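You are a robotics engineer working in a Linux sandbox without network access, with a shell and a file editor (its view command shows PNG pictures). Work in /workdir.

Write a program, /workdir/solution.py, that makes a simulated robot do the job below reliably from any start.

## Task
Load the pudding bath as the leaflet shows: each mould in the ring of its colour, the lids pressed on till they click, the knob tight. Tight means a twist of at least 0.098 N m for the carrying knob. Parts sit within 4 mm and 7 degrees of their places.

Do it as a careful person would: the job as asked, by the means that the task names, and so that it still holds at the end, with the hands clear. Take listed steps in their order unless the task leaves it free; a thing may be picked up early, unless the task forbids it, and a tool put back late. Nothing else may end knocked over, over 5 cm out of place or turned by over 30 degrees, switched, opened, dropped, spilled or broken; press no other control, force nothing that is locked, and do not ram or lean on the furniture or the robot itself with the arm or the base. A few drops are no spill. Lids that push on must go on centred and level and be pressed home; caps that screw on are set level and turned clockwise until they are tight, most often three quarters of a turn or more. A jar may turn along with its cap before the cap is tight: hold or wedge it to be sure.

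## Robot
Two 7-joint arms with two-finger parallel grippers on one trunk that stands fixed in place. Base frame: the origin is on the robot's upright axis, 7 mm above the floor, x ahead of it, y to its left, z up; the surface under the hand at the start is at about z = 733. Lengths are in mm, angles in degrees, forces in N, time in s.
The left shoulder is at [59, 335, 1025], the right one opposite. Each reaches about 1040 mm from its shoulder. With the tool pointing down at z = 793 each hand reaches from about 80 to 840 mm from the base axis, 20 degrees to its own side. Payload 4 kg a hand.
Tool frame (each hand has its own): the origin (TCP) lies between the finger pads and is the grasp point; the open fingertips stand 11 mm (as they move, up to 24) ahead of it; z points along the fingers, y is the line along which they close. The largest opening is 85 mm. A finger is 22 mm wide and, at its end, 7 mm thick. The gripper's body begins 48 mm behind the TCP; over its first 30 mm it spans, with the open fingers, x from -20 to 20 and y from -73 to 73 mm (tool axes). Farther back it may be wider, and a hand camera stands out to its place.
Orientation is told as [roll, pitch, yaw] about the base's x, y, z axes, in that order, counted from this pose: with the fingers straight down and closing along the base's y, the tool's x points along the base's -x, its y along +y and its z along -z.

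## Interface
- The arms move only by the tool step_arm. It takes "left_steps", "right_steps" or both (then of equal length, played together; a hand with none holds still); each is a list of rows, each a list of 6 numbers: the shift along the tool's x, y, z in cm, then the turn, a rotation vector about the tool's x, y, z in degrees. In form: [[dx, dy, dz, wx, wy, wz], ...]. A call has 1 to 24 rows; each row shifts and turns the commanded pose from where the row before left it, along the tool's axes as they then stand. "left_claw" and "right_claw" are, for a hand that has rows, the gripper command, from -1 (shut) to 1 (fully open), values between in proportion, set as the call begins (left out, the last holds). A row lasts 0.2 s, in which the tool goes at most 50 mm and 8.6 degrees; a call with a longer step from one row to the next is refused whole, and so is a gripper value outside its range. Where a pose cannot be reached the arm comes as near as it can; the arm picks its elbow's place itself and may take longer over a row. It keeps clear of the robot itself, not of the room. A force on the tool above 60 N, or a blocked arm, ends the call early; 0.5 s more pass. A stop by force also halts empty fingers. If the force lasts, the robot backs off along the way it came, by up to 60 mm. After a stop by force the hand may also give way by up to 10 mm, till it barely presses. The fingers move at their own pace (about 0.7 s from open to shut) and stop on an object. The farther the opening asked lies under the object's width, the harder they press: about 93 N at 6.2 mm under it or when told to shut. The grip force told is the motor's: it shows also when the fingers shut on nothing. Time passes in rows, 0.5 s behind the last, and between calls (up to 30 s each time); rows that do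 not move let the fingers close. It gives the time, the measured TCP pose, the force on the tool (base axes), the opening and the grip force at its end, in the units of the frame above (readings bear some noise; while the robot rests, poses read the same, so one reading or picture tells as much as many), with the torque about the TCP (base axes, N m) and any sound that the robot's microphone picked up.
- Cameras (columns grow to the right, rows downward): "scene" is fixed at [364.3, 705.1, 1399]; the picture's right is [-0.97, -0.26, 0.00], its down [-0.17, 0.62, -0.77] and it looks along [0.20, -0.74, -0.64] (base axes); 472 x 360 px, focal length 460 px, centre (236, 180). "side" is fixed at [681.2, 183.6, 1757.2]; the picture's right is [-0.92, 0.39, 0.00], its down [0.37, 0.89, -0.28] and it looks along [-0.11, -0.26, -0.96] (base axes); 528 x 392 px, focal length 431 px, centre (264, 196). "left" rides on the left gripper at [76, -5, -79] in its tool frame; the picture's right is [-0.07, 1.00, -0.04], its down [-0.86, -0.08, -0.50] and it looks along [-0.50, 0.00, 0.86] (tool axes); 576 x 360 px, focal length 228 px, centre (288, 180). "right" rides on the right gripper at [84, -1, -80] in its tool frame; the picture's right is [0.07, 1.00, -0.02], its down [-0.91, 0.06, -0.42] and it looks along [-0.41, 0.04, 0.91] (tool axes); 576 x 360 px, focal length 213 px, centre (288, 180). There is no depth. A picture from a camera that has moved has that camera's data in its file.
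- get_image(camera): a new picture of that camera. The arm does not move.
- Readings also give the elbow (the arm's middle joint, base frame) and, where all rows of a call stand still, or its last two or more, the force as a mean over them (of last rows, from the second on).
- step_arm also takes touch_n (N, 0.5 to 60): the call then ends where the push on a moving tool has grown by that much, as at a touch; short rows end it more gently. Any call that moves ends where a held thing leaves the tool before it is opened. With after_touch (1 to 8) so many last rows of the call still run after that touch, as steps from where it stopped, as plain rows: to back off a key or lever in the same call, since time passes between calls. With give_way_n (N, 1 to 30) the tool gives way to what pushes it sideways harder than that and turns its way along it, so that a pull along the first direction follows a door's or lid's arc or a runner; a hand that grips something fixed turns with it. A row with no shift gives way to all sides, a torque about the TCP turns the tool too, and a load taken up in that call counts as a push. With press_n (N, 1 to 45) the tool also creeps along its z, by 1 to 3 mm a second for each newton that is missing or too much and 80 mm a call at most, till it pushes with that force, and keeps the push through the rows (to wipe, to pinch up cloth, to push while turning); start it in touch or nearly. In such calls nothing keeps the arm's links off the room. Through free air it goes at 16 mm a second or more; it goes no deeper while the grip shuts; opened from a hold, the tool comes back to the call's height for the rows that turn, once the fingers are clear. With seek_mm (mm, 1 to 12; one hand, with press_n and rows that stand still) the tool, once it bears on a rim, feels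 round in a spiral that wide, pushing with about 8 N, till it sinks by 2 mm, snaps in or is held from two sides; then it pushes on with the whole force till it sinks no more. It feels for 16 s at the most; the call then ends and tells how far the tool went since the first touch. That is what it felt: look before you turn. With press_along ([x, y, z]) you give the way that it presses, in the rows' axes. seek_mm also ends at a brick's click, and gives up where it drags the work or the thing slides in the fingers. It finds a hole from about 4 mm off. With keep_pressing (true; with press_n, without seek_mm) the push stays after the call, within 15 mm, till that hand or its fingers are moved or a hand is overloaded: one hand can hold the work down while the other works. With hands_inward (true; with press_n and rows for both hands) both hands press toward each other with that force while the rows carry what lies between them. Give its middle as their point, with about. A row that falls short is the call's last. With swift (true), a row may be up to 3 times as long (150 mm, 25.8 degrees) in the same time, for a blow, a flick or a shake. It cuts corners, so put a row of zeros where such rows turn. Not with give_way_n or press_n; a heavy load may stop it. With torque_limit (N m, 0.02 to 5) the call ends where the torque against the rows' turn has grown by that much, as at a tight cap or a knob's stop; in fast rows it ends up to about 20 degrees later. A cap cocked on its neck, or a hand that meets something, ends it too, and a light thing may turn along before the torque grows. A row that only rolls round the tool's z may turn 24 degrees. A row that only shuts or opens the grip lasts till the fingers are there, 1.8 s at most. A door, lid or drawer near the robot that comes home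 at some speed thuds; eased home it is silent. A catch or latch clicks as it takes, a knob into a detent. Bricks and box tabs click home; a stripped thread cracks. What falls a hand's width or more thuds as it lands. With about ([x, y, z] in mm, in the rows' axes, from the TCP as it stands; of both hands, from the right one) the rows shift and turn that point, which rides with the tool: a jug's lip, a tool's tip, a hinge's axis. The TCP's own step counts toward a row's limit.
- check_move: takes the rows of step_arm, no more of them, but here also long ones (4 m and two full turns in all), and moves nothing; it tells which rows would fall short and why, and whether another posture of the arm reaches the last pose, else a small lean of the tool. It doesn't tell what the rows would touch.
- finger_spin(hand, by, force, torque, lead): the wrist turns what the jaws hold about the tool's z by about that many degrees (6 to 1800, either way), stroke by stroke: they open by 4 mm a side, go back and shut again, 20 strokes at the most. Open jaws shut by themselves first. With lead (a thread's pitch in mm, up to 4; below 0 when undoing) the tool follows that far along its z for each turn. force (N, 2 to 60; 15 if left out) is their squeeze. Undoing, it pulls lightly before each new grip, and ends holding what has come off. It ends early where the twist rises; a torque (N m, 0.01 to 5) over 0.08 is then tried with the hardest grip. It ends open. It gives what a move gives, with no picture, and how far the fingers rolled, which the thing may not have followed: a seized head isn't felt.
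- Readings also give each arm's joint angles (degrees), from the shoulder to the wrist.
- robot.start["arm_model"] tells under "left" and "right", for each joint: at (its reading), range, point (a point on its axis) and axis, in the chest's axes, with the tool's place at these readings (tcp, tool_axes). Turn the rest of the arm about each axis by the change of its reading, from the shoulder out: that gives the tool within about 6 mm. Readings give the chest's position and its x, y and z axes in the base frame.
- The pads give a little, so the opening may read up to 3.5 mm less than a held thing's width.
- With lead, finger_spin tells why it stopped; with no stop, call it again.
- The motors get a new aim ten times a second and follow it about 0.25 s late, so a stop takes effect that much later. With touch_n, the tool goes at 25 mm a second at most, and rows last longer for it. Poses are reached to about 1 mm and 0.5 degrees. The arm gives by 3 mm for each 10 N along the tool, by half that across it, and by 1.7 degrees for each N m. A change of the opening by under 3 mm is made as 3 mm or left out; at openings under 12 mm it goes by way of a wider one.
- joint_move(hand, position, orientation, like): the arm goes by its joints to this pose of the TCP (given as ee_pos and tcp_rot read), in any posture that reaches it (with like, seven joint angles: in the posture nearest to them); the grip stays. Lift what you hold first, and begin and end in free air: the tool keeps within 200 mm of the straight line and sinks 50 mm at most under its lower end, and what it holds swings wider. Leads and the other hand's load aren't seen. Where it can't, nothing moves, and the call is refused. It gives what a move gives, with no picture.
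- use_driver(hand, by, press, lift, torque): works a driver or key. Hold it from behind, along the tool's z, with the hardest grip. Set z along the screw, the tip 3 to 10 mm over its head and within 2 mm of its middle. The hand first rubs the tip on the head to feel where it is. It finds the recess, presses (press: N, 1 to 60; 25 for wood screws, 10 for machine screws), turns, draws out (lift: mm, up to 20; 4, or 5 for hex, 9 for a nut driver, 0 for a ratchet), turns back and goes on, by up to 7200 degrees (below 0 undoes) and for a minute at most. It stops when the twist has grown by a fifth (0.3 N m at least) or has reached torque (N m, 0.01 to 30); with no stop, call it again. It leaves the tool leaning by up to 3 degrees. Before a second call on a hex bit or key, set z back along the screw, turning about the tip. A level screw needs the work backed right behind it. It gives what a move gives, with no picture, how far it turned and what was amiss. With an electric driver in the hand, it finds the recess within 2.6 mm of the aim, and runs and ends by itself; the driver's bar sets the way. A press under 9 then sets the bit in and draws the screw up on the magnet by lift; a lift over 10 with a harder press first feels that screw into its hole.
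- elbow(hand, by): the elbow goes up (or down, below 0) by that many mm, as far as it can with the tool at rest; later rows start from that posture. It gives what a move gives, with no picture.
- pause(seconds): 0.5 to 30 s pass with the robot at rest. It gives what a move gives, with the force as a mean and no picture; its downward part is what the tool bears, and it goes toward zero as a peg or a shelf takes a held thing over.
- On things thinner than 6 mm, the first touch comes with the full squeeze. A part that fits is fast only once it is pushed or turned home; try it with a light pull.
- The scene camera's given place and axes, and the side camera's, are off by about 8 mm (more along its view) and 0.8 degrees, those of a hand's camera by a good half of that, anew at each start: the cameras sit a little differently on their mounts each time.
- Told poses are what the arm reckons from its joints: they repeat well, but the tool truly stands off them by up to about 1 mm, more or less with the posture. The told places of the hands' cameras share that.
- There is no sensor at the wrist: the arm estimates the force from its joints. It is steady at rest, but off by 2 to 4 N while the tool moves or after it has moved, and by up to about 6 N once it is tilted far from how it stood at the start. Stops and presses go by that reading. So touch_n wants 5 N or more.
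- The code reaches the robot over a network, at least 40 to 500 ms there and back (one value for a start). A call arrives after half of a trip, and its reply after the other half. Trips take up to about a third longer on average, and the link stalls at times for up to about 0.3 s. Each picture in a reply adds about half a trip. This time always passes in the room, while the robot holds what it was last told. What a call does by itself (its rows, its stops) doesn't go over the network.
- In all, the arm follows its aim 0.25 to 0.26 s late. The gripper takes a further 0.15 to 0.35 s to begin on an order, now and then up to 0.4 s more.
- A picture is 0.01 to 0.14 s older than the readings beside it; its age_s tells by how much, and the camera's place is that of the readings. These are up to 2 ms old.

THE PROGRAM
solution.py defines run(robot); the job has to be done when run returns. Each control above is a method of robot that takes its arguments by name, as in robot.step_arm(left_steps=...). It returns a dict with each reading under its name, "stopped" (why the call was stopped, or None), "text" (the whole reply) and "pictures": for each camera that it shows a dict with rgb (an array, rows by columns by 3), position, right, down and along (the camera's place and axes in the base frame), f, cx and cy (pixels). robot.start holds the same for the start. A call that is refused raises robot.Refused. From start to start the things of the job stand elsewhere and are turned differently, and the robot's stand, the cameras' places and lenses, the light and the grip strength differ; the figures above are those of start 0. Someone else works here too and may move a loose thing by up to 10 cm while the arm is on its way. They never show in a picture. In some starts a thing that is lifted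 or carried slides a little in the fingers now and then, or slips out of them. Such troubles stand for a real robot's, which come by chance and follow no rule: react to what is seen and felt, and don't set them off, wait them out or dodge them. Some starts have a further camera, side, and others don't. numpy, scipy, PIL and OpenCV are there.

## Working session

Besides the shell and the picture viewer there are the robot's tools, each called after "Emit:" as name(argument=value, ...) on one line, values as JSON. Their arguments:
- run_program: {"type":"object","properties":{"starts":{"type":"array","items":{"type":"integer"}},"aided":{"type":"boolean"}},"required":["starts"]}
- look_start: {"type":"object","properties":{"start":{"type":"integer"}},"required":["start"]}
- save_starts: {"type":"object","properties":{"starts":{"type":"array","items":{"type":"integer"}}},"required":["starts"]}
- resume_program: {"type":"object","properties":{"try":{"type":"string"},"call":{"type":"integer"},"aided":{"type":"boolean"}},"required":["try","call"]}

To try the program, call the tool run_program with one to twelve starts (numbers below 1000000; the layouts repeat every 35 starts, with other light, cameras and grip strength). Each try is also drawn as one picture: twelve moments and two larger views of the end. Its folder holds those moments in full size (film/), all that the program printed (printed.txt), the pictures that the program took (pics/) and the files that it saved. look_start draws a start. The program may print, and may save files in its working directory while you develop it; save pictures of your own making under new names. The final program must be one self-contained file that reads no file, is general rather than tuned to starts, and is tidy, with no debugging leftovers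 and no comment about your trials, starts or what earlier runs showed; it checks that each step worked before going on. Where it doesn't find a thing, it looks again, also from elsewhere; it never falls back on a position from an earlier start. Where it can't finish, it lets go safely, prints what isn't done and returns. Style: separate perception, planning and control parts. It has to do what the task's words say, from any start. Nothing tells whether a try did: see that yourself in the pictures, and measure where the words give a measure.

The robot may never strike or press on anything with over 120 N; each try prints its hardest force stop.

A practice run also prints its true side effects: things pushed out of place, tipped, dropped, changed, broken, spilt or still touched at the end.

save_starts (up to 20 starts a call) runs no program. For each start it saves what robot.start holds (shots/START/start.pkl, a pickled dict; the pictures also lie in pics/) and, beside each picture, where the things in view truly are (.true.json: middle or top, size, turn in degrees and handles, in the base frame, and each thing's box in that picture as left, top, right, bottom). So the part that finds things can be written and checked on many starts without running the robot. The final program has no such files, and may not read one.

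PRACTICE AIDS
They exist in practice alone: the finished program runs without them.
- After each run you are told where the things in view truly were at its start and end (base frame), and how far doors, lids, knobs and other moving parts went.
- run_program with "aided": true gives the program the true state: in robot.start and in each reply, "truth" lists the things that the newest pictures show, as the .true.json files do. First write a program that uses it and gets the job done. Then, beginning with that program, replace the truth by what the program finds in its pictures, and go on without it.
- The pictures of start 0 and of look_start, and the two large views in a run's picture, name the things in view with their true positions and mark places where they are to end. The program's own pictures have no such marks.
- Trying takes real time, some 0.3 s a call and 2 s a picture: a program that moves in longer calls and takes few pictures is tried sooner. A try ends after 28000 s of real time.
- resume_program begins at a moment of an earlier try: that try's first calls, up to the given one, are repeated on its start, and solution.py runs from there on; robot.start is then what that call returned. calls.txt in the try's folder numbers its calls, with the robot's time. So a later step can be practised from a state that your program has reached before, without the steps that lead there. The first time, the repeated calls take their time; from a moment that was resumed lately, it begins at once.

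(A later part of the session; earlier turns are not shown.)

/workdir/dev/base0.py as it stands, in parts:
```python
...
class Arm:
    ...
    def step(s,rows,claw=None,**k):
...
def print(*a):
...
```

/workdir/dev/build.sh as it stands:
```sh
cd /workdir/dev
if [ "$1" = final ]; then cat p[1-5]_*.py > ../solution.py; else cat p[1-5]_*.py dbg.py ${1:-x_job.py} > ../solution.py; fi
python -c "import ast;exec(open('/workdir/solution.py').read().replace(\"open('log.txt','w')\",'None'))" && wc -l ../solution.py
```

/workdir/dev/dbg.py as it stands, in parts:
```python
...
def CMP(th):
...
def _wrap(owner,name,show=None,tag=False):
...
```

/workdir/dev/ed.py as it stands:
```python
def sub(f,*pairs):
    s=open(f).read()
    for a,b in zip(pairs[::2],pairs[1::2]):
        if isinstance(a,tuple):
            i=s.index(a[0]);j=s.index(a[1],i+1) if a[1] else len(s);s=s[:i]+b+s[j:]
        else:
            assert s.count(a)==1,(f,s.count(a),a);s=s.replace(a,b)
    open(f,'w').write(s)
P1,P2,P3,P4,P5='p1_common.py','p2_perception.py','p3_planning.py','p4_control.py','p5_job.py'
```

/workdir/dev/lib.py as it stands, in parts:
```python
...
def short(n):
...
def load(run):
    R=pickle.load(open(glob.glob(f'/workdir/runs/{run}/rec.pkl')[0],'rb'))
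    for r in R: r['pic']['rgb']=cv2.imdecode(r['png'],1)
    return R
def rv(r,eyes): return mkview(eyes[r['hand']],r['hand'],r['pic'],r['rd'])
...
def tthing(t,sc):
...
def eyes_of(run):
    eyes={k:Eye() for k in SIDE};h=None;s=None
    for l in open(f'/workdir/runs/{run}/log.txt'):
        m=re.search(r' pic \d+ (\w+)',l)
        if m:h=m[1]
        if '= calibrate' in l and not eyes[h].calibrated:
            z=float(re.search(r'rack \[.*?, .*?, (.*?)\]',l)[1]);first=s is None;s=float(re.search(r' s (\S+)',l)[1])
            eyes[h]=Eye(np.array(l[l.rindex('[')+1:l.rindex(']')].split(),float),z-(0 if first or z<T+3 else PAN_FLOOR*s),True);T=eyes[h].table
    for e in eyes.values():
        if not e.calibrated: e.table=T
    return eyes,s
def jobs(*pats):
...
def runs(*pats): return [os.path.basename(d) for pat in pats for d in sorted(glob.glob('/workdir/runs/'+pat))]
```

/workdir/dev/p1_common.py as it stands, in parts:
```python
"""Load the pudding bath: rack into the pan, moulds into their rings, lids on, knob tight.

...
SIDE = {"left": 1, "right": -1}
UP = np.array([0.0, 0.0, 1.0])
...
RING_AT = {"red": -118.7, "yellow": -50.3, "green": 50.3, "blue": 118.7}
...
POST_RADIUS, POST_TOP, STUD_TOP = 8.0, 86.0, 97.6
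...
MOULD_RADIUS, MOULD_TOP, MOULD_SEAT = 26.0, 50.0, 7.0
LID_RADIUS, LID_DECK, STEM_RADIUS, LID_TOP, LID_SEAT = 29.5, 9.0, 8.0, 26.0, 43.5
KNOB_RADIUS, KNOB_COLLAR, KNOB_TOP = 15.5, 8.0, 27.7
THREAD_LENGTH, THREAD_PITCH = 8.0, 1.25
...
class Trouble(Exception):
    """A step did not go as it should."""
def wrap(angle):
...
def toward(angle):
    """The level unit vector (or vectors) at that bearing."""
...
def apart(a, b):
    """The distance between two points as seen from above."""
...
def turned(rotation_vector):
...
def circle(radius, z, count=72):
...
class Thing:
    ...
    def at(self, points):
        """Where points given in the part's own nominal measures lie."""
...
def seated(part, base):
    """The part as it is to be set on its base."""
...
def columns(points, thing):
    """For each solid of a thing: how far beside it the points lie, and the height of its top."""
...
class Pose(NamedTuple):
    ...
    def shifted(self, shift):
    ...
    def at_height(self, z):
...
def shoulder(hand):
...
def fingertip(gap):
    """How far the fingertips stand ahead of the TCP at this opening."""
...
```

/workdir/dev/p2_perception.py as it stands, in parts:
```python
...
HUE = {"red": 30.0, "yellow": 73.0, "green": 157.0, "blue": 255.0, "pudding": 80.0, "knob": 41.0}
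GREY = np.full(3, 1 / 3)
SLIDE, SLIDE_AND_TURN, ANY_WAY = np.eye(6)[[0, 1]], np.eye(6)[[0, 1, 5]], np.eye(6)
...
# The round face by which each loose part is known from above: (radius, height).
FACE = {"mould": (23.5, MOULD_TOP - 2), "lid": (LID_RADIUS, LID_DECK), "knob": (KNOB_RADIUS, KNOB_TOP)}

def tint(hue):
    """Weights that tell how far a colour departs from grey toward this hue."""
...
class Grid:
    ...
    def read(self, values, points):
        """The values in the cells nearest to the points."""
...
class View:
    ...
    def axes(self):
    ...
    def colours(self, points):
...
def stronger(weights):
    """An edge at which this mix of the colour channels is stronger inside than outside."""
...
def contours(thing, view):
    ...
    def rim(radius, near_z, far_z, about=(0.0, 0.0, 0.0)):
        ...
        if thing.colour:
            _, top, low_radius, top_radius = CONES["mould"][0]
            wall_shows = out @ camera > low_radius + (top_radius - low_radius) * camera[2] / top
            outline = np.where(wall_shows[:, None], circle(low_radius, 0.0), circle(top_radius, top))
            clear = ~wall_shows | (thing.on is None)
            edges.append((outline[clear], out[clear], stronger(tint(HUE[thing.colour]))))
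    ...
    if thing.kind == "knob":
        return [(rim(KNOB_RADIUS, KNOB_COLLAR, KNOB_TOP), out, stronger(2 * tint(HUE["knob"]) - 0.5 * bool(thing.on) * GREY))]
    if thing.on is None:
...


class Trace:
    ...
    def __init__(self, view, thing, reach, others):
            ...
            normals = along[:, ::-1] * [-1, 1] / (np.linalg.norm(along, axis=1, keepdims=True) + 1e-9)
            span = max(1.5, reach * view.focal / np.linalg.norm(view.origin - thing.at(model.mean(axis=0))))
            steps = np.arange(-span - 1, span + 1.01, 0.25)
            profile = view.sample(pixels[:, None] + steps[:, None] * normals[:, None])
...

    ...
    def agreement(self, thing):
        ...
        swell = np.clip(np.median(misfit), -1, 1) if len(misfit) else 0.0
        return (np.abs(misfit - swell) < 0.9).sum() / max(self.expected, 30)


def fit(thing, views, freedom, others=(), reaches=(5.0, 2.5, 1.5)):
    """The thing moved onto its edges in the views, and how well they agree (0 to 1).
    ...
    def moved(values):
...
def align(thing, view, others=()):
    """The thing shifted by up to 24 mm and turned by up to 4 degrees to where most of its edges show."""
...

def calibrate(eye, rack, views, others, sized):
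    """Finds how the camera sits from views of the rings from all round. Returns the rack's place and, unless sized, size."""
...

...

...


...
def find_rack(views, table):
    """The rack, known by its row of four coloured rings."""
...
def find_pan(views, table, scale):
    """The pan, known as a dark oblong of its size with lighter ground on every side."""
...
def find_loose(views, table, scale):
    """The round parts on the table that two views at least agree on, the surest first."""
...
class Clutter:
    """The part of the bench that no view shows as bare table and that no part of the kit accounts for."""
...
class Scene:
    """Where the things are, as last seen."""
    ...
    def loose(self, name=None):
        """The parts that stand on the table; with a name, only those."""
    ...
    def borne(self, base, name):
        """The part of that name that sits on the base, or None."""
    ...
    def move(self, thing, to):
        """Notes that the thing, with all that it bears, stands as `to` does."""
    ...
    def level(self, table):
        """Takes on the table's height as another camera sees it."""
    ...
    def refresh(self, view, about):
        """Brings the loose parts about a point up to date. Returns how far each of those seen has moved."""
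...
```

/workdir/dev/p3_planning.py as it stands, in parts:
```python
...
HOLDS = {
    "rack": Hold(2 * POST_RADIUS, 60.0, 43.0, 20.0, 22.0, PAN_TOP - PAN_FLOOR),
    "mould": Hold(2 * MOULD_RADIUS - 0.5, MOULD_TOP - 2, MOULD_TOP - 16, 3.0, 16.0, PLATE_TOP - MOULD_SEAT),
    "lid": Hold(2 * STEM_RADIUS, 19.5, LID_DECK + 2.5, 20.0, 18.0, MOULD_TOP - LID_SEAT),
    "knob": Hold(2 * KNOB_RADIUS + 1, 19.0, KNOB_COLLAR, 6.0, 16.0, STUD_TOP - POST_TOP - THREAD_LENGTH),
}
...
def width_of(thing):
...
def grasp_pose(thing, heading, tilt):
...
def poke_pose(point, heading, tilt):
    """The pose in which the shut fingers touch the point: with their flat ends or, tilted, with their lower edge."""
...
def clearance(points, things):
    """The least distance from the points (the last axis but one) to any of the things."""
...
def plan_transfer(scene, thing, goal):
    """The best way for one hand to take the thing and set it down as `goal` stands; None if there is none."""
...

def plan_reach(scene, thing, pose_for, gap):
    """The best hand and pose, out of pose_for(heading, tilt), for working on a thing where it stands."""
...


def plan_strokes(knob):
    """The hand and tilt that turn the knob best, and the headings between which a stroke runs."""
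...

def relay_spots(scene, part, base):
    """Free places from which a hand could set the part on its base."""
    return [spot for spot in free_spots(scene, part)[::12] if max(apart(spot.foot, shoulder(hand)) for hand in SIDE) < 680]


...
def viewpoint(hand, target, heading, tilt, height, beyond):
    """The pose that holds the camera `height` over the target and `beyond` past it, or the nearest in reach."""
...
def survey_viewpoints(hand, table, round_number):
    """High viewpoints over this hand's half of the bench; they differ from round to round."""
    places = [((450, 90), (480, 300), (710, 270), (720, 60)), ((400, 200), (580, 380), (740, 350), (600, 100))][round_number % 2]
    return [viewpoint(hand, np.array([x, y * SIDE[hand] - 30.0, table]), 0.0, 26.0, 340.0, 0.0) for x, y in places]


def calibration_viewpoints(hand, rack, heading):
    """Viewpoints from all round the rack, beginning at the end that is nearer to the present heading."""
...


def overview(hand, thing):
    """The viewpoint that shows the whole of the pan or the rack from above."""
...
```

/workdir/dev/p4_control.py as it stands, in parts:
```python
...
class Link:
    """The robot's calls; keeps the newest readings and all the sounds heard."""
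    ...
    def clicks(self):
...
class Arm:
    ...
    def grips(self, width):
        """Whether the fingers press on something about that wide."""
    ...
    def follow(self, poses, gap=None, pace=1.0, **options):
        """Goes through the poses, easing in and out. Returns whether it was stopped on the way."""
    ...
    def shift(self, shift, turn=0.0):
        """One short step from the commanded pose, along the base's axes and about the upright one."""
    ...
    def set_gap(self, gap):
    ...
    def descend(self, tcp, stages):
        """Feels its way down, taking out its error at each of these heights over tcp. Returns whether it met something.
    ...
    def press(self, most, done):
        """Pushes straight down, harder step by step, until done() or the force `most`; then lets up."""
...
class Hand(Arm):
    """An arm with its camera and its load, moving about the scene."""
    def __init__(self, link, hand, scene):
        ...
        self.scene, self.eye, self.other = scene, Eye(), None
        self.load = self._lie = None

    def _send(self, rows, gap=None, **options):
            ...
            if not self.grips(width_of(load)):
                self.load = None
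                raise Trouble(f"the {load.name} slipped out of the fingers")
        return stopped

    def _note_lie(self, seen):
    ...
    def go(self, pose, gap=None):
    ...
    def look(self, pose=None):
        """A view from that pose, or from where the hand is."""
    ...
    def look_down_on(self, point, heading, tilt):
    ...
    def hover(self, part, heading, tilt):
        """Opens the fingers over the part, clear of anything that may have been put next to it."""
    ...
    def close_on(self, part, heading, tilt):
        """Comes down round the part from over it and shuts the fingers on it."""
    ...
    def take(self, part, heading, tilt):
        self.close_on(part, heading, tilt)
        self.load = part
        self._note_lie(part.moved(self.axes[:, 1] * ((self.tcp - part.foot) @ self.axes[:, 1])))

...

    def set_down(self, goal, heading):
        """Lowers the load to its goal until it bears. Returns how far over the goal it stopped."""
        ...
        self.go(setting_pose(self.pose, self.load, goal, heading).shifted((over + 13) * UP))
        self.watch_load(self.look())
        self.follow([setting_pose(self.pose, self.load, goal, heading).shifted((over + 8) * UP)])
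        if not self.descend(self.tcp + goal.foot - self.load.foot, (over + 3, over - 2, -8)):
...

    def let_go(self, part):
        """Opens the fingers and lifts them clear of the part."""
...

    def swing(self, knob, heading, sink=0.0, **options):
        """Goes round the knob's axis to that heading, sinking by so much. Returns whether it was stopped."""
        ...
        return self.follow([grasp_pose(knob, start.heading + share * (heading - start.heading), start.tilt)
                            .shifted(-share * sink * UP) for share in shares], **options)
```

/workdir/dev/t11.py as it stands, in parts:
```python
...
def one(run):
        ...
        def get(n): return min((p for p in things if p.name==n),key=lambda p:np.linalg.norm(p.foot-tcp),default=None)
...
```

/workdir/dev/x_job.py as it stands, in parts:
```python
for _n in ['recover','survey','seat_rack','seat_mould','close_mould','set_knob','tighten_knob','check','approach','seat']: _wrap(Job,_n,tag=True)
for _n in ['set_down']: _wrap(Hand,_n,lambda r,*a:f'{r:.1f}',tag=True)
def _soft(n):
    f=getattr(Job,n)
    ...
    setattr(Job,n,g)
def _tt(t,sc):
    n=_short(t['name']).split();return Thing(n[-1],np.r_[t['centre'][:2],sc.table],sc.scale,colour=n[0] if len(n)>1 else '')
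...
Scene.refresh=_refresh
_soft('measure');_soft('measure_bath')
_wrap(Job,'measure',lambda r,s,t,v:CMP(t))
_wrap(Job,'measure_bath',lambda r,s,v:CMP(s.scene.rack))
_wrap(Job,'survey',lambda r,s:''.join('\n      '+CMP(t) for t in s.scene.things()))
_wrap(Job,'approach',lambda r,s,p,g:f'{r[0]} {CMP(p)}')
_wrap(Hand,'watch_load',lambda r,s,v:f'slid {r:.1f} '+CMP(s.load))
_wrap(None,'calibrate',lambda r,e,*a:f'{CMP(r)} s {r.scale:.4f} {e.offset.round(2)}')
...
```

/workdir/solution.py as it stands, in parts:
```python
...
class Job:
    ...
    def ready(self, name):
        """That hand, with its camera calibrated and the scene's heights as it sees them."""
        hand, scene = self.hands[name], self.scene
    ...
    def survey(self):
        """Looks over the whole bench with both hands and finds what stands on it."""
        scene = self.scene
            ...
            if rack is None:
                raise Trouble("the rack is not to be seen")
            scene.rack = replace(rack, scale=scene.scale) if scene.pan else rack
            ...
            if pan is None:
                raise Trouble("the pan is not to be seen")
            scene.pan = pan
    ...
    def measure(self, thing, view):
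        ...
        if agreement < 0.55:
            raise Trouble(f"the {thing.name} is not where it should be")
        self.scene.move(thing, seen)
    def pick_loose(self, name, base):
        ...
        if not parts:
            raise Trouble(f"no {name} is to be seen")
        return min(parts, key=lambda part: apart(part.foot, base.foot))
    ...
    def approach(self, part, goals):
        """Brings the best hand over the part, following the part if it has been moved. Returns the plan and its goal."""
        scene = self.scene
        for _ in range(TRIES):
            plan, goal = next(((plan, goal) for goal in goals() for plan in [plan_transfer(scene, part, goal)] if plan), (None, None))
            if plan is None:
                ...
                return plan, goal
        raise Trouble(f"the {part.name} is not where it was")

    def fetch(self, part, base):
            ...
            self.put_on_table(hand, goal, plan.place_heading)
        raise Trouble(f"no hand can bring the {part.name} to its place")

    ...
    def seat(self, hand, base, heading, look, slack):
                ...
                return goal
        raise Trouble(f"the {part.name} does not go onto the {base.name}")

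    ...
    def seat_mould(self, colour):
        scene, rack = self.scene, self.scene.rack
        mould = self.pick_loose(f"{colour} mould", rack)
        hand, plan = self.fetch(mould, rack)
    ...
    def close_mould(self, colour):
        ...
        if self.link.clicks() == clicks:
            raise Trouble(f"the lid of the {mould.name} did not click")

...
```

View /workdir/dev/a.png

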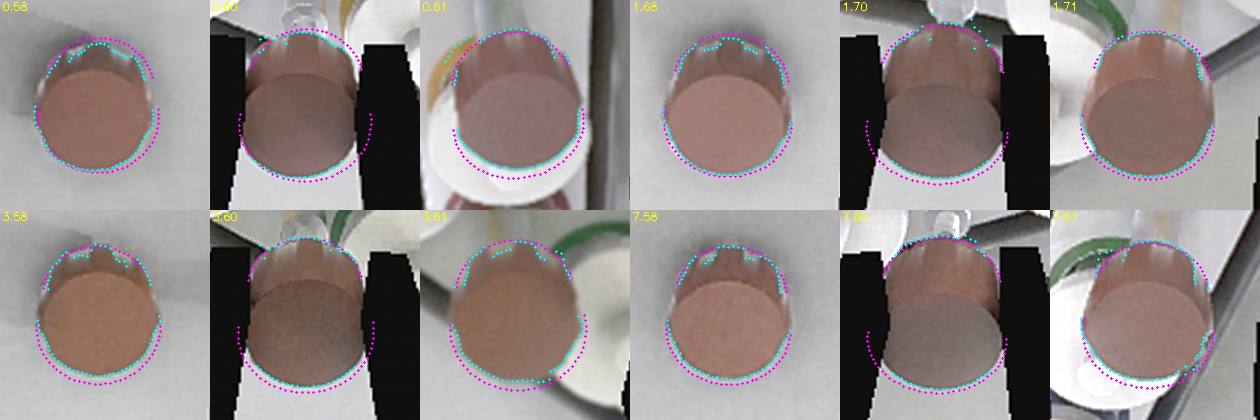

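```bash
cd /workdir/dev; python - <<'EOF'
from ed import *
sub(P2,'''        return [(rim(KNOB_RADIUS, KNOB_COLLAR, KNOB_TOP), out, stronger(2 * tint(HUE["knob"]) - 0.5 * bool(thing.on) * GREY))]''',
'''        return [(rim(KNOB_RADIUS - 1, KNOB_COLLAR - 1, KNOB_TOP), out, stronger(1.5 * tint(HUE["knob"]) - 0.5 * GREY))]''',
'"knob": (KNOB_RADIUS, KNOB_TOP)}','"knob": (KNOB_RADIUS - 1, KNOB_TOP)}',
'def calibrate(eye, rack',
'''def measure(thing, view, things):
    """The thing as the view shows it, near where it is expected; None if it is not there."""
    shape = thing
    if thing.kind == "rack" and sum(other.kind == "lid" and isinstance(other.on, Thing) for other in things) > 2:
        shape, things = replace(thing, kind="lidded rack"), [other for other in things if other.kind in ("rack", "knob")]
    others = [other for other in things if other is not thing or thing.kind == "rack"]
    seen, agreement = fit(align(shape, view, others), [view], SLIDE if thing.kind in FACE else SLIDE_AND_TURN, others, (3.0, 2.0))
    return replace(seen, kind=thing.kind) if agreement > 0.52 else None


def measure_held(load, view, tool_axes):
    """The load as it lies between the fingers; None if the view leaves that in doubt."""
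    x, y, z = tool_axes.T
    turns = {"rack": [y, load.axes[:, 2]], "mould": [y]}.get(load.kind, [])
    freedom = np.array([[*way, 0, 0, 0] for way in (x, y, z)] + [[0, 0, 0, *axis] for axis in turns])
    others = [load] if load.kind == "rack" else []
    trials = [fit(load.moved(-sunk * UP), [view], freedom, others, (6.0 if others else 3.0, 2.5, 1.2)) for sunk in (0, 4, 8)]
    seen, agreement = max(trials, key=lambda trial: trial[1] - 0.01 * np.linalg.norm(trial[0].foot - load.foot))
    return seen if agreement > 0.6 else None


def calibrate(eye, rack''')
sub(P3,('    places = [((450, 90)','def calibration_viewpoints'),
'''    shift = 35.0 * toward(120.0 * round_number) * bool(round_number)
    places = [(390, 110), (560, 100), (720, 90), (720, 310), (560, 340), (390, 330)]
    return [viewpoint(hand, [x, y * SIDE[hand] - 30.0, table] + shift, 0.0, 26.0, 350.0, 0.0) for x, y in places]


''')
sub(P4,'''                self.load = None
                raise Trouble(f"the {load.name} slipped''','''                self.load = load.on = None
                raise Trouble(f"the {load.name} slipped''',
'        self.load = self._lie = None\n','        self.load = self._lie = self._source = None\n',
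('        self.load = part\n        self._note_lie','    def set_down('),
'''        self.load, self._source = part, (replace(part), heading)
        self._note_lie(part.moved(self.axes[:, 1] * ((self.tcp - part.foot) @ self.axes[:, 1])))

    def watch_load(self):
        """Looks whether the load has slid in the fingers, and notes how it lies now."""
        load = self.load
        seen = measure_held(load, self.look(), self.axes)
        if seen and (load.kind == "rack" or np.linalg.norm(seen.foot - load.foot) > 2.5 or seen.lean > 2.5):
            self._note_lie(seen)

''',
'        self.watch_load(self.look())\n','        self.watch_load()\n',
('    def let_go(self','    def swing('),
'''    def let_go(self, part, place=None):
        """Opens the fingers, leaving the part at that place, and lifts them clear of it."""
        self.load = None
        self.scene.move(part, place or part)
        self.set_gap(width_of(part) + 10)
        top = max(top for _, top in columns(part.foot, part))
        self.follow([self.pose.at_height(top + 14 + fingertip(0.0))], pace=0.4)

    def put_down(self, place, heading):
        self.set_down(place, heading)
        self.let_go(self.load, place)

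    def free(self):
        """Puts back what the hand carries, or lets go of what it has hold of."""
        if self.load:
            self.put_down(*self._source)
        elif self.gap > 5 and self.grips(self.gap):
            self.set_gap(self.gap + 10)

''',
'''                            .shifted(-share * sink * UP) for share in shares], **options)
''','''                            .shifted(-share * sink * UP) for share in shares], **options)

    def wring(self, twist, most):
        """Turns clockwise by single degrees, `most` at the most. Returns whether the twist rose that high."""
        rest = self.twist
        for _ in range(most):
            self.shift(np.zeros(3), -1.0)
            if self.twist - rest > twist:
                return True
        return False
''')
EOF
cat > p5_job.py <<'EOF'
# ======================================================================================
# Job
# ======================================================================================

TRIES = 5
TIGHT = 0.4  # N m; well over what is asked, since the arm only estimates it
HARDEST_PRESS = 48.0
SQUARE = 2.0  # how far a ring may be off its place in the pan


class Job:
    """The leaflet's steps. Each one raises Trouble unless it has seen, felt or heard that it worked."""

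    def __init__(self, robot):
        self.link, self.scene = Link(robot), Scene()
        self.hands = {name: Hand(self.link, name, self.scene) for name in SIDE}
        self.hands["left"].other, self.hands["right"].other = self.hands["right"], self.hands["left"]
        self.surveys = 0
        self.clicks_before_lid = 0

    # ---- Looking

    def ready(self, name):
        """That hand, with its camera calibrated and the scene's heights as it sees them."""
        hand, scene = self.hands[name], self.scene
        if not hand.eye.calibrated:
            views = [hand.look(pose) for pose in calibration_viewpoints(name, scene.rack, hand.pose.heading)]
            rack = calibrate(hand.eye, scene.rack, views, scene.things(), sized=hand.other.eye.calibrated)
            scene.level(hand.eye.table)
            scene.move(scene.rack, rack)
            scene.rack.scale = rack.scale
        scene.level(hand.eye.table)
        return hand

    def nearer_hand(self, thing):
        return self.ready(min(SIDE, key=lambda name: apart(shoulder(name), thing.foot)))

    def measure(self, thing, view):
        """Notes where the view shows the thing. Returns how far that is from where it was expected."""
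        seen = measure(thing, view, self.scene.things())
        if seen is None:
            raise Trouble(f"the {thing.name} is not where it should be")
        off = apart(seen.foot, thing.foot)
        self.scene.move(thing, seen)
        return off

    def look_at_bath(self):
        """Measures the pan, and the rack if that is in it."""
        pan, rack = self.scene.pan, self.scene.rack
        hand = self.nearer_hand(rack)
        view = hand.look(overview(hand.hand, pan))
        self.measure(pan, view)
        if rack.on is pan:
            self.measure(rack, view)

    def survey(self):
        """Looks over the whole bench with both hands and finds what stands on it."""
        scene = self.scene
        views = [hand.look(pose) for name, hand in self.hands.items()
                 for pose in survey_viewpoints(name, scene.table, self.surveys)]
        self.surveys += 1
        if not (scene.rack and scene.rack.on):
            rack = find_rack(views, scene.table)
            if rack is None:
                raise Trouble("the rack is not to be seen")
            scene.rack = replace(rack, scale=scene.scale) if scene.rack else rack
            self.nearer_hand(rack)
            pan = find_pan(views, scene.table, scene.scale) or scene.pan
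            if pan is None:
                raise Trouble("the pan is not to be seen")
            scene.pan = pan
        self.look_at_bath()
        scene.parts = [part for part in scene.parts if part.on]
        for part in find_loose(views, scene.table, scene.scale):
            wanted = sum(other.name == part.name for other in scene.parts) < (len(RING_AT) if part.kind == "lid" else 1)
            if wanted and clearance(part.foot[None], scene.things()) > 5:
                scene.parts.append(part)
        scene.clutter = Clutter(views, scene.table, scene.things())

    # ---- Handling

    def approach(self, part, goals):
        """Brings the best hand over the part, following the part if it has been moved.

        Returns the plan for the first of the goals that can be reached, and that goal.
        """
        scene = self.scene
        for _ in range(TRIES):
            plan, goal = first_transfer(scene, part, goals)
            hand = self.ready(plan.hand)
            hand.hover(part, plan.pick_heading, plan.tilt)
            view, expected = hand.look(), part.foot
            if part.on or part is scene.rack:
                shifts = {part: self.measure(part, view)}
            else:
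                shifts = scene.refresh(view, expected)
            if part not in shifts:
                view = hand.look(viewpoint(plan.hand, expected, plan.pick_heading, 20.0, 280.0, 0.0))
                if part not in scene.refresh(view, expected):
                    break
            elif shifts[part] < 8 and max(shifts.values()) < 20:
                return plan, goal
        raise Trouble(f"the {part.name} is not where it was")

    def fetch(self, name, base):
        """Takes such a part with a hand that can set it on the base, by way of the table's middle if need be."""
        scene = self.scene
        if not scene.loose(name):
            raise Trouble(f"no {name} is to be seen")
        part = min(scene.loose(name), key=lambda part: apart(part.foot, base.foot))
        for _ in range(2):
            plan, goal = self.approach(part, [seated(part, base), *relay_spots(scene, part)])
            hand = self.hands[plan.hand]
            hand.take(part, plan.pick_heading, plan.tilt)
            if goal.on:
                return hand, plan
            hand.put_down(goal, plan.place_heading)
        raise Trouble(f"no hand can bring the {part.name} to its place")

    def bring(self, name, base, slack):
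        """Fetches such a part and sets it on the base, where it may stop `slack` short of its seat."""
        hand, plan = self.fetch(name, base)
        part = hand.load
        for _ in range(3):
            over_seat = np.append(seated(part, base).foot[:2], self.scene.rack.at(MOULD_TOP * UP)[2])
            self.measure(base, hand.look_down_on(over_seat, plan.place_heading, plan.tilt))
            if hand.set_down(seated(part, base), plan.place_heading) < slack:
                break
        else:
            raise Trouble(f"the {part.name} does not go onto the {base.name}")
        hand.let_go(part, seated(part, base))
        seen = measure(part, hand.look(), self.scene.things())
        if seen is None or apart(seen.foot, part.foot) > 5:
            part.on = None
            raise Trouble(f"the {part.name} does not sit on the {base.name}")
        self.scene.move(part, seen)
        return part

    def nudge(self, lid, shift):
        """Takes a closed mould by its lid and draws it, with its end of the rack, along that shift."""
        place = lid.moved(shift)
        name, pose = plan_reach(self.scene, lid, lambda *angles: grasp_pose(lid, *angles), width_of(lid) + HOLDS["lid"].margin)
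        hand = self.ready(name)
        hand.hover(lid, pose.heading, pose.tilt)
        hand.take(lid, pose.heading, pose.tilt)
        for _ in range(2):
            hand.follow([hand.pose.shifted((place.foot - lid.foot) * [1, 1, 0])])
        hand.let_go(lid, place.moved(-shift))

    # ---- Steps

    def seat_rack(self):
        """Sets the rack into the pan, with the red ring on the left if a hand can turn it so."""
        scene, rack, pan = self.scene, self.scene.rack, self.scene.pan
        for _ in range(2):
            goals = [replace(seated(rack, pan), axes=turned((pan.yaw % 180 - turn) * UP)) for turn in (180, 0)]
            if rack.on and (rack.yaw < 0 or not plan_transfer(scene, rack, goals[0])):
                break
            plan, goal = self.approach(rack, goals)
            hand = self.hands[plan.hand]
            hand.take(rack, plan.pick_heading, plan.tilt)
            if not any(hand.set_down(goal, plan.place_heading) < 8 for _ in range(3)):
                raise Trouble("the rack does not go into the pan")
            hand.let_go(rack, goal)
        for name in SIDE:
            self.ready(name)
        self.look_at_bath()

    def seat_mould(self, colour):
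        self.bring(f"{colour} mould", self.scene.rack, 5.0)

    def close_mould(self, colour):
        """Lays a lid on the mould, where it centres itself, and presses it till it clicks."""
        scene = self.scene
        mould = scene.borne(scene.rack, f"{colour} mould")
        if not scene.borne(mould, "lid"):
            self.clicks_before_lid = self.link.clicks()
            self.bring("lid", mould, 9.0)
        lid = scene.borne(mould, "lid")

        def clicked():
            return self.link.clicks() > self.clicks_before_lid

        name, pose = plan_reach(scene, lid, lambda *angles: poke_pose(lid.at(LID_TOP * UP), *angles), 0.0)
        hand = self.ready(name)
        hand.go(pose.shifted(14 * UP), 0.0)
        if hand.descend(pose.tcp, (8, -8)):
            hand.press(HARDEST_PRESS, clicked)
        hand.follow([pose.shifted(20 * UP)], pace=0.4)
        if not clicked():
            raise Trouble(f"the lid of the {mould.name} did not click")

    def set_knob(self):
        self.bring("knob", self.scene.rack, 2.0)

    def tighten_knob(self):
        """Runs the knob down stroke by stroke in a light grip, then twists it tight in a firm one."""
        scene = self.scene
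        knob = scene.borne(scene.rack, "knob")
        name, tilt, first, last = plan_strokes(knob)
        hand, width = self.ready(name), width_of(knob)
        seat, middle = scene.rack.at(POST_TOP * UP)[2], (first + last) / 2
        hand.hover(knob, middle, tilt)
        self.measure(knob, hand.look())
        hand.close_on(knob, middle, tilt)
        knob.foot = np.append(scene.pan.foot[:2], knob.foot[2])
        tight = False
        for _ in range(int(2.5 * 360 * THREAD_LENGTH / THREAD_PITCH / (first - last))):
            hand.regrip(knob, first, width - 3)
            stopped = hand.swing(knob, last, THREAD_PITCH * (first - last) / 360, torque_limit=TIGHT)
            knob.foot[2] = max(knob.foot[2] - THREAD_PITCH * (first - hand.pose.heading) / 360, seat)
            if stopped or knob.foot[2] <= seat:
                hand.regrip(knob, middle, 0.0)
                tight = hand.wring(TIGHT, 14)
                if tight:
                    break
        hand.let_go(knob)
        seen, agreement = fit(knob, [hand.look()], np.eye(6)[[2]], reaches=(6.0, 3.0, 1.5))
        if not tight or seen.foot[2] > seat + 4:
            raise Trouble("the knob has not come down tight")

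    def square_rack(self):
        """Checks the loaded bath, and draws the rack back to the pan's middle where the knob has turned it."""
        scene, rack, pan = self.scene, self.scene.rack, self.scene.pan
        for _ in range(6):
            self.look_at_bath()
            ideal = seated(rack, pan).moved(0.0, 180 * np.round(wrap(rack.yaw - pan.yaw) / 180) * UP)
            shifts = {colour: (ideal.at([x, 0, 0]) - rack.at([x, 0, 0])) * [1, 1, 0] for colour, x in RING_AT.items()}
            colour = max(shifts, key=lambda colour: np.linalg.norm(shifts[colour]))
            if np.linalg.norm(shifts[colour]) < SQUARE:
                return
            self.nudge(scene.borne(scene.borne(rack, f"{colour} mould"), "lid"), shifts[colour])
        raise Trouble("the rack is not square in the pan")

    # ---- The whole

    def attempt(self, step, *arguments):
        """Takes a step, looking round anew after each mishap. Returns whether it worked."""
        for number in range(TRIES):
            try:
                for hand in self.hands.values():
                    hand.free()
                if number or not self.surveys:
                    self.survey()
                step(*arguments)
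                return True
            except Trouble as trouble:
                print(f"Mishap: {trouble}.")
        return False

    def withdraw(self):
        for action, hand in itertools.product((Hand.free, Hand.park), self.hands.values()):
            try:
                action(hand)
            except Trouble as trouble:
                print(f"Mishap: {trouble}.")

    def run(self):
        steps = [("rack into the pan", self.seat_rack),
                 *((f"{colour} mould into its ring", self.seat_mould, colour) for colour in RING_AT),
                 *((f"lid onto the {colour} mould", self.close_mould, colour) for colour in RING_AT),
                 ("knob onto the post", self.set_knob),
                 ("knob tight", self.tighten_knob),
                 ("rack square in the pan", self.square_rack)]
        while steps and self.attempt(*steps[0][1:]):
            steps.pop(0)
        self.withdraw()
        print("Not done: " + "; ".join(step[0] for step in steps) + "." if steps else "The pudding bath is loaded.")


def run(robot):
    Job(robot).run()
EOF
python - <<'EOF'
from ed import *
sub(P3,'def relay_spots(scene, part, base):\n    """Free places from which a hand could set the part on its base."""','def relay_spots(scene, part):\n    """Free places that both hands reach."""',
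'def plan_reach(','''def first_transfer(scene, thing, goals):
    """The plan for the first of the goals to which the thing can be brought, and that goal."""
    for goal in goals:
        plan = plan_transfer(scene, thing, goal)
        if plan:
            return plan, goal
    raise Trouble(f"no hand can move the {thing.name}")


def plan_reach(''')
sub(P4,'    def wring(self','''    def regrip(self, knob, heading, gap):
        self.set_gap(width_of(knob) + 10)
        self.swing(knob, heading)
        self.set_gap(gap)

    def wring(self''')
sub('x_job.py',("def _soft(n):","def _tt("),'',"_soft('measure');_soft('measure_bath')\n",'',
"'tighten_knob','check','approach','seat']","'tighten_knob','square_rack','nudge','approach']",
"_wrap(Job,'measure_bath',lambda r,s,v:CMP(s.scene.rack))\n",'',
"_wrap(Job,'measure',lambda r,s,t,v:CMP(t))","_wrap(None,'measure',lambda r,t,*a:CMP(r) if r else '!! NONE '+CMP(t))",
"_wrap(Hand,'watch_load',lambda r,s,v:f'slid {r:.1f} '+CMP(s.load))","_wrap(None,'measure_held',lambda r,l,*a:CMP(l)+' SEEN '+(CMP(r).split('yaw',1)[1] if r else '!! NONE'))\n_wrap(Hand,'look_down_on',tag=True)")
EOF
python t8.py '017*' '014_start0' | grep -E "knob|^[0-9]"; python -W ignore t11.py '017_start[0-367]' | grep -E "knob"; sh build.sh
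```

```text
knob far 53 0.96 [0.79 0.89 0.92] [1.4 6.2]
knob near 8 1.0 [0.65 0.71 0.74] [0.8 1.4]
13 3
held knob 5 mean [ 0.8  0.1 -0.1  0. ] sd [1.  0.7 0.9 0. ] agr [0.76 0.88]
knob on 5 mean [ 0.9 -0.2  0.   0. ] sd [0.5 0.2 0.1 0. ] agr [0.65 0.78]Traceback (most recent call last):
  File "<string>", line 1, in <module>
    import ast;exec(open('/workdir/solution.py').read().replace("open('log.txt','w')",'None'))
               ~~~~^^^^^^^^^^^^^^^^^^^^^^^^^^^^^^^^^^^^^^^^^^^^^^^^^^^^^^^^^^^^^^^^^^^^^^^^^^^
  File "<string>", line 1509, in <module>
  File "<string>", line 1492, in _wrap
AttributeError: type object 'Job' has no attribute 'recover'
```

```bash
cd /workdir/dev; sed -i "s/\['recover','survey',/['survey',/" x_job.py; cat > t13.py <<'EOF'
from lib import *
import lib
D=[]
for run,R,eyes,s in jobs('017_start[0-7]'):
    for i,r in enumerate(R):
        if re.search('^tighten_knob$|approach:knob',r['tag']) or i<8:
            v=rv(r,eyes)
            for p in [tthing(t,s) for t in r['truth'] if short(t['name'])=='knob']:
                if v.eye.calibrated and np.isfinite(v.colours(p.at(circle(22,20.)))).all() and apart(v.origin,p.foot)<280: D.append((0 if i<8 else 1 if 'appr' in r['tag'] else 2,v,p))
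for rn,rf,zn,wt,wd in [(15,14.5,7,1.5,.5),(15.3,14.5,7,1.5,.5),(15.3,14.5,7,2,.25),(15.3,14.5,7,2,.1),(14.8,14.8,6,2,.25),(14.8,14.8,5,2,.25),(14.8,14.8,6,1,.8)]:
    def C(t,v):
        out=circle(1.,0.);cam=(v.origin-t.foot)@t.axes/t.scale;n=(out@cam>15)[:,None]
        return [(np.where(n,circle(rn,zn),circle(rf,KNOB_TOP-(rf-14.5)*1.5)),out,stronger(wt*tint(41.)-wd*GREY))]
    lib.contours=C;E=[]
    for k,v,p in D:
        q,a=fit(p,[v],SLIDE,(),(4.,2.5));u=(v.origin-p.foot)*[1,1,0];E.append((k,(q.foot-p.foot)@u/np.linalg.norm(u),a))
    E=np.array(E);print(rn,rf,zn,wt,wd,*[f"| {e[:,1].mean():.1f} {e[:,1].std():.1f} a {e[:,2].min():.2f} {e[:,2].mean():.2f}" for k in range(3) for e in [E[E[:,0]==k]]])
EOF
python t13.py
```

```text
15 14.5 7 1.5 0.5 | 0.8 1.3 a 0.76 0.92 | 0.3 0.8 a 0.72 0.76 | 0.7 0.5 a 0.62 0.73
15.3 14.5 7 1.5 0.5 | 0.6 1.3 a 0.76 0.92 | 0.3 0.8 a 0.62 0.72 | 0.7 0.6 a 0.58 0.70
15.3 14.5 7 2 0.25 | 0.6 1.2 a 0.86 0.94 | 0.2 0.8 a 0.68 0.75 | 0.7 0.6 a 0.58 0.72
15.3 14.5 7 2 0.1 | 0.6 1.2 a 0.89 0.96 | 0.2 0.8 a 0.71 0.76 | 0.7 0.6 a 0.57 0.71
14.8 14.8 6 2 0.25 | 0.7 1.2 a 0.89 0.96 | 0.4 0.8 a 0.72 0.77 | 0.7 0.6 a 0.62 0.74
14.8 14.8 5 2 0.25 | 0.5 1.1 a 0.90 0.96 | 0.4 0.8 a 0.69 0.74 | 0.7 0.7 a 0.58 0.70
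14.8 14.8 6 1 0.8 | 0.8 1.2 a 0.57 0.90 | 0.4 0.8 a 0.71 0.75 | 0.7 0.6 a 0.64 0.74
```

```bash
cd /workdir/dev; python - <<'EOF'
from ed import *
sub(P2,'rim(KNOB_RADIUS - 1, KNOB_COLLAR - 1, KNOB_TOP), out, stronger(1.5 * tint(HUE["knob"]) - 0.5 * GREY)','rim(14.8, KNOB_COLLAR - 2, KNOB_TOP - 1), out, stronger(2 * tint(HUE["knob"]) - 0.25 * GREY)',
'''            span = max(1.5, reach * view.focal / np.linalg.norm(view.origin - thing.at(model.mean(axis=0))))
''','''            pixels_per_mm = view.focal / np.linalg.norm(view.origin - thing.at(model.mean(axis=0)))
            span, self.tolerance = max(1.5, reach * pixels_per_mm), max(0.9, 0.7 * pixels_per_mm)
''','(np.abs(misfit - swell) < 0.9)','(np.abs(misfit - swell) < self.tolerance)')
EOF
sh build.sh; cat > ev.py <<'EOF'
from lib import *
for run in runs(*sys.argv[1:]):
    R=pickle.load(open(f'/workdir/runs/{run}/rec.pkl','rb'));tr=R[-1]['truth'] or [];d={short(t['name']):t for t in tr}
    L=open(f'/workdir/runs/{run}/log.txt').read().split('\n');o=[]
    for i,l in enumerate(L):
        if l.startswith('   #'): n=l.split()[0]
        if '!!' in l: o.append(n+' '+re.sub(r'.*!! (TROUBLE \w+ )?','',l)[:60])
        if m:=re.search(r"heard: ([^']*)",l):
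            if m[1]!='snap': o.append(n+' '+m[0])
        if m:=re.search(r'measure_held (.*?) \[.*?err (\[.*?\]) tyaw \S+ ttilt (\d+) SEEN.*lean (\S+) . err (\[.*?\])',l):
            if np.linalg.norm(eval(m[2]))>2.8 or int(m[3])>1 or np.linalg.norm(eval(m[5]))>3: o.append(f'{n} SLID {m[1]} {m[2]} t{m[3]} seen t{m[4]} {m[5]}'.replace(', ',','))
        if 'refresh' in l and (b:={k:v for k,v in eval(l[l.index('{'):]).items() if v>20}): o.append(f'{n} MOVED {b}')
    print(run,' | '.join(o))
EOF
```

```text
1537 ../solution.py
```

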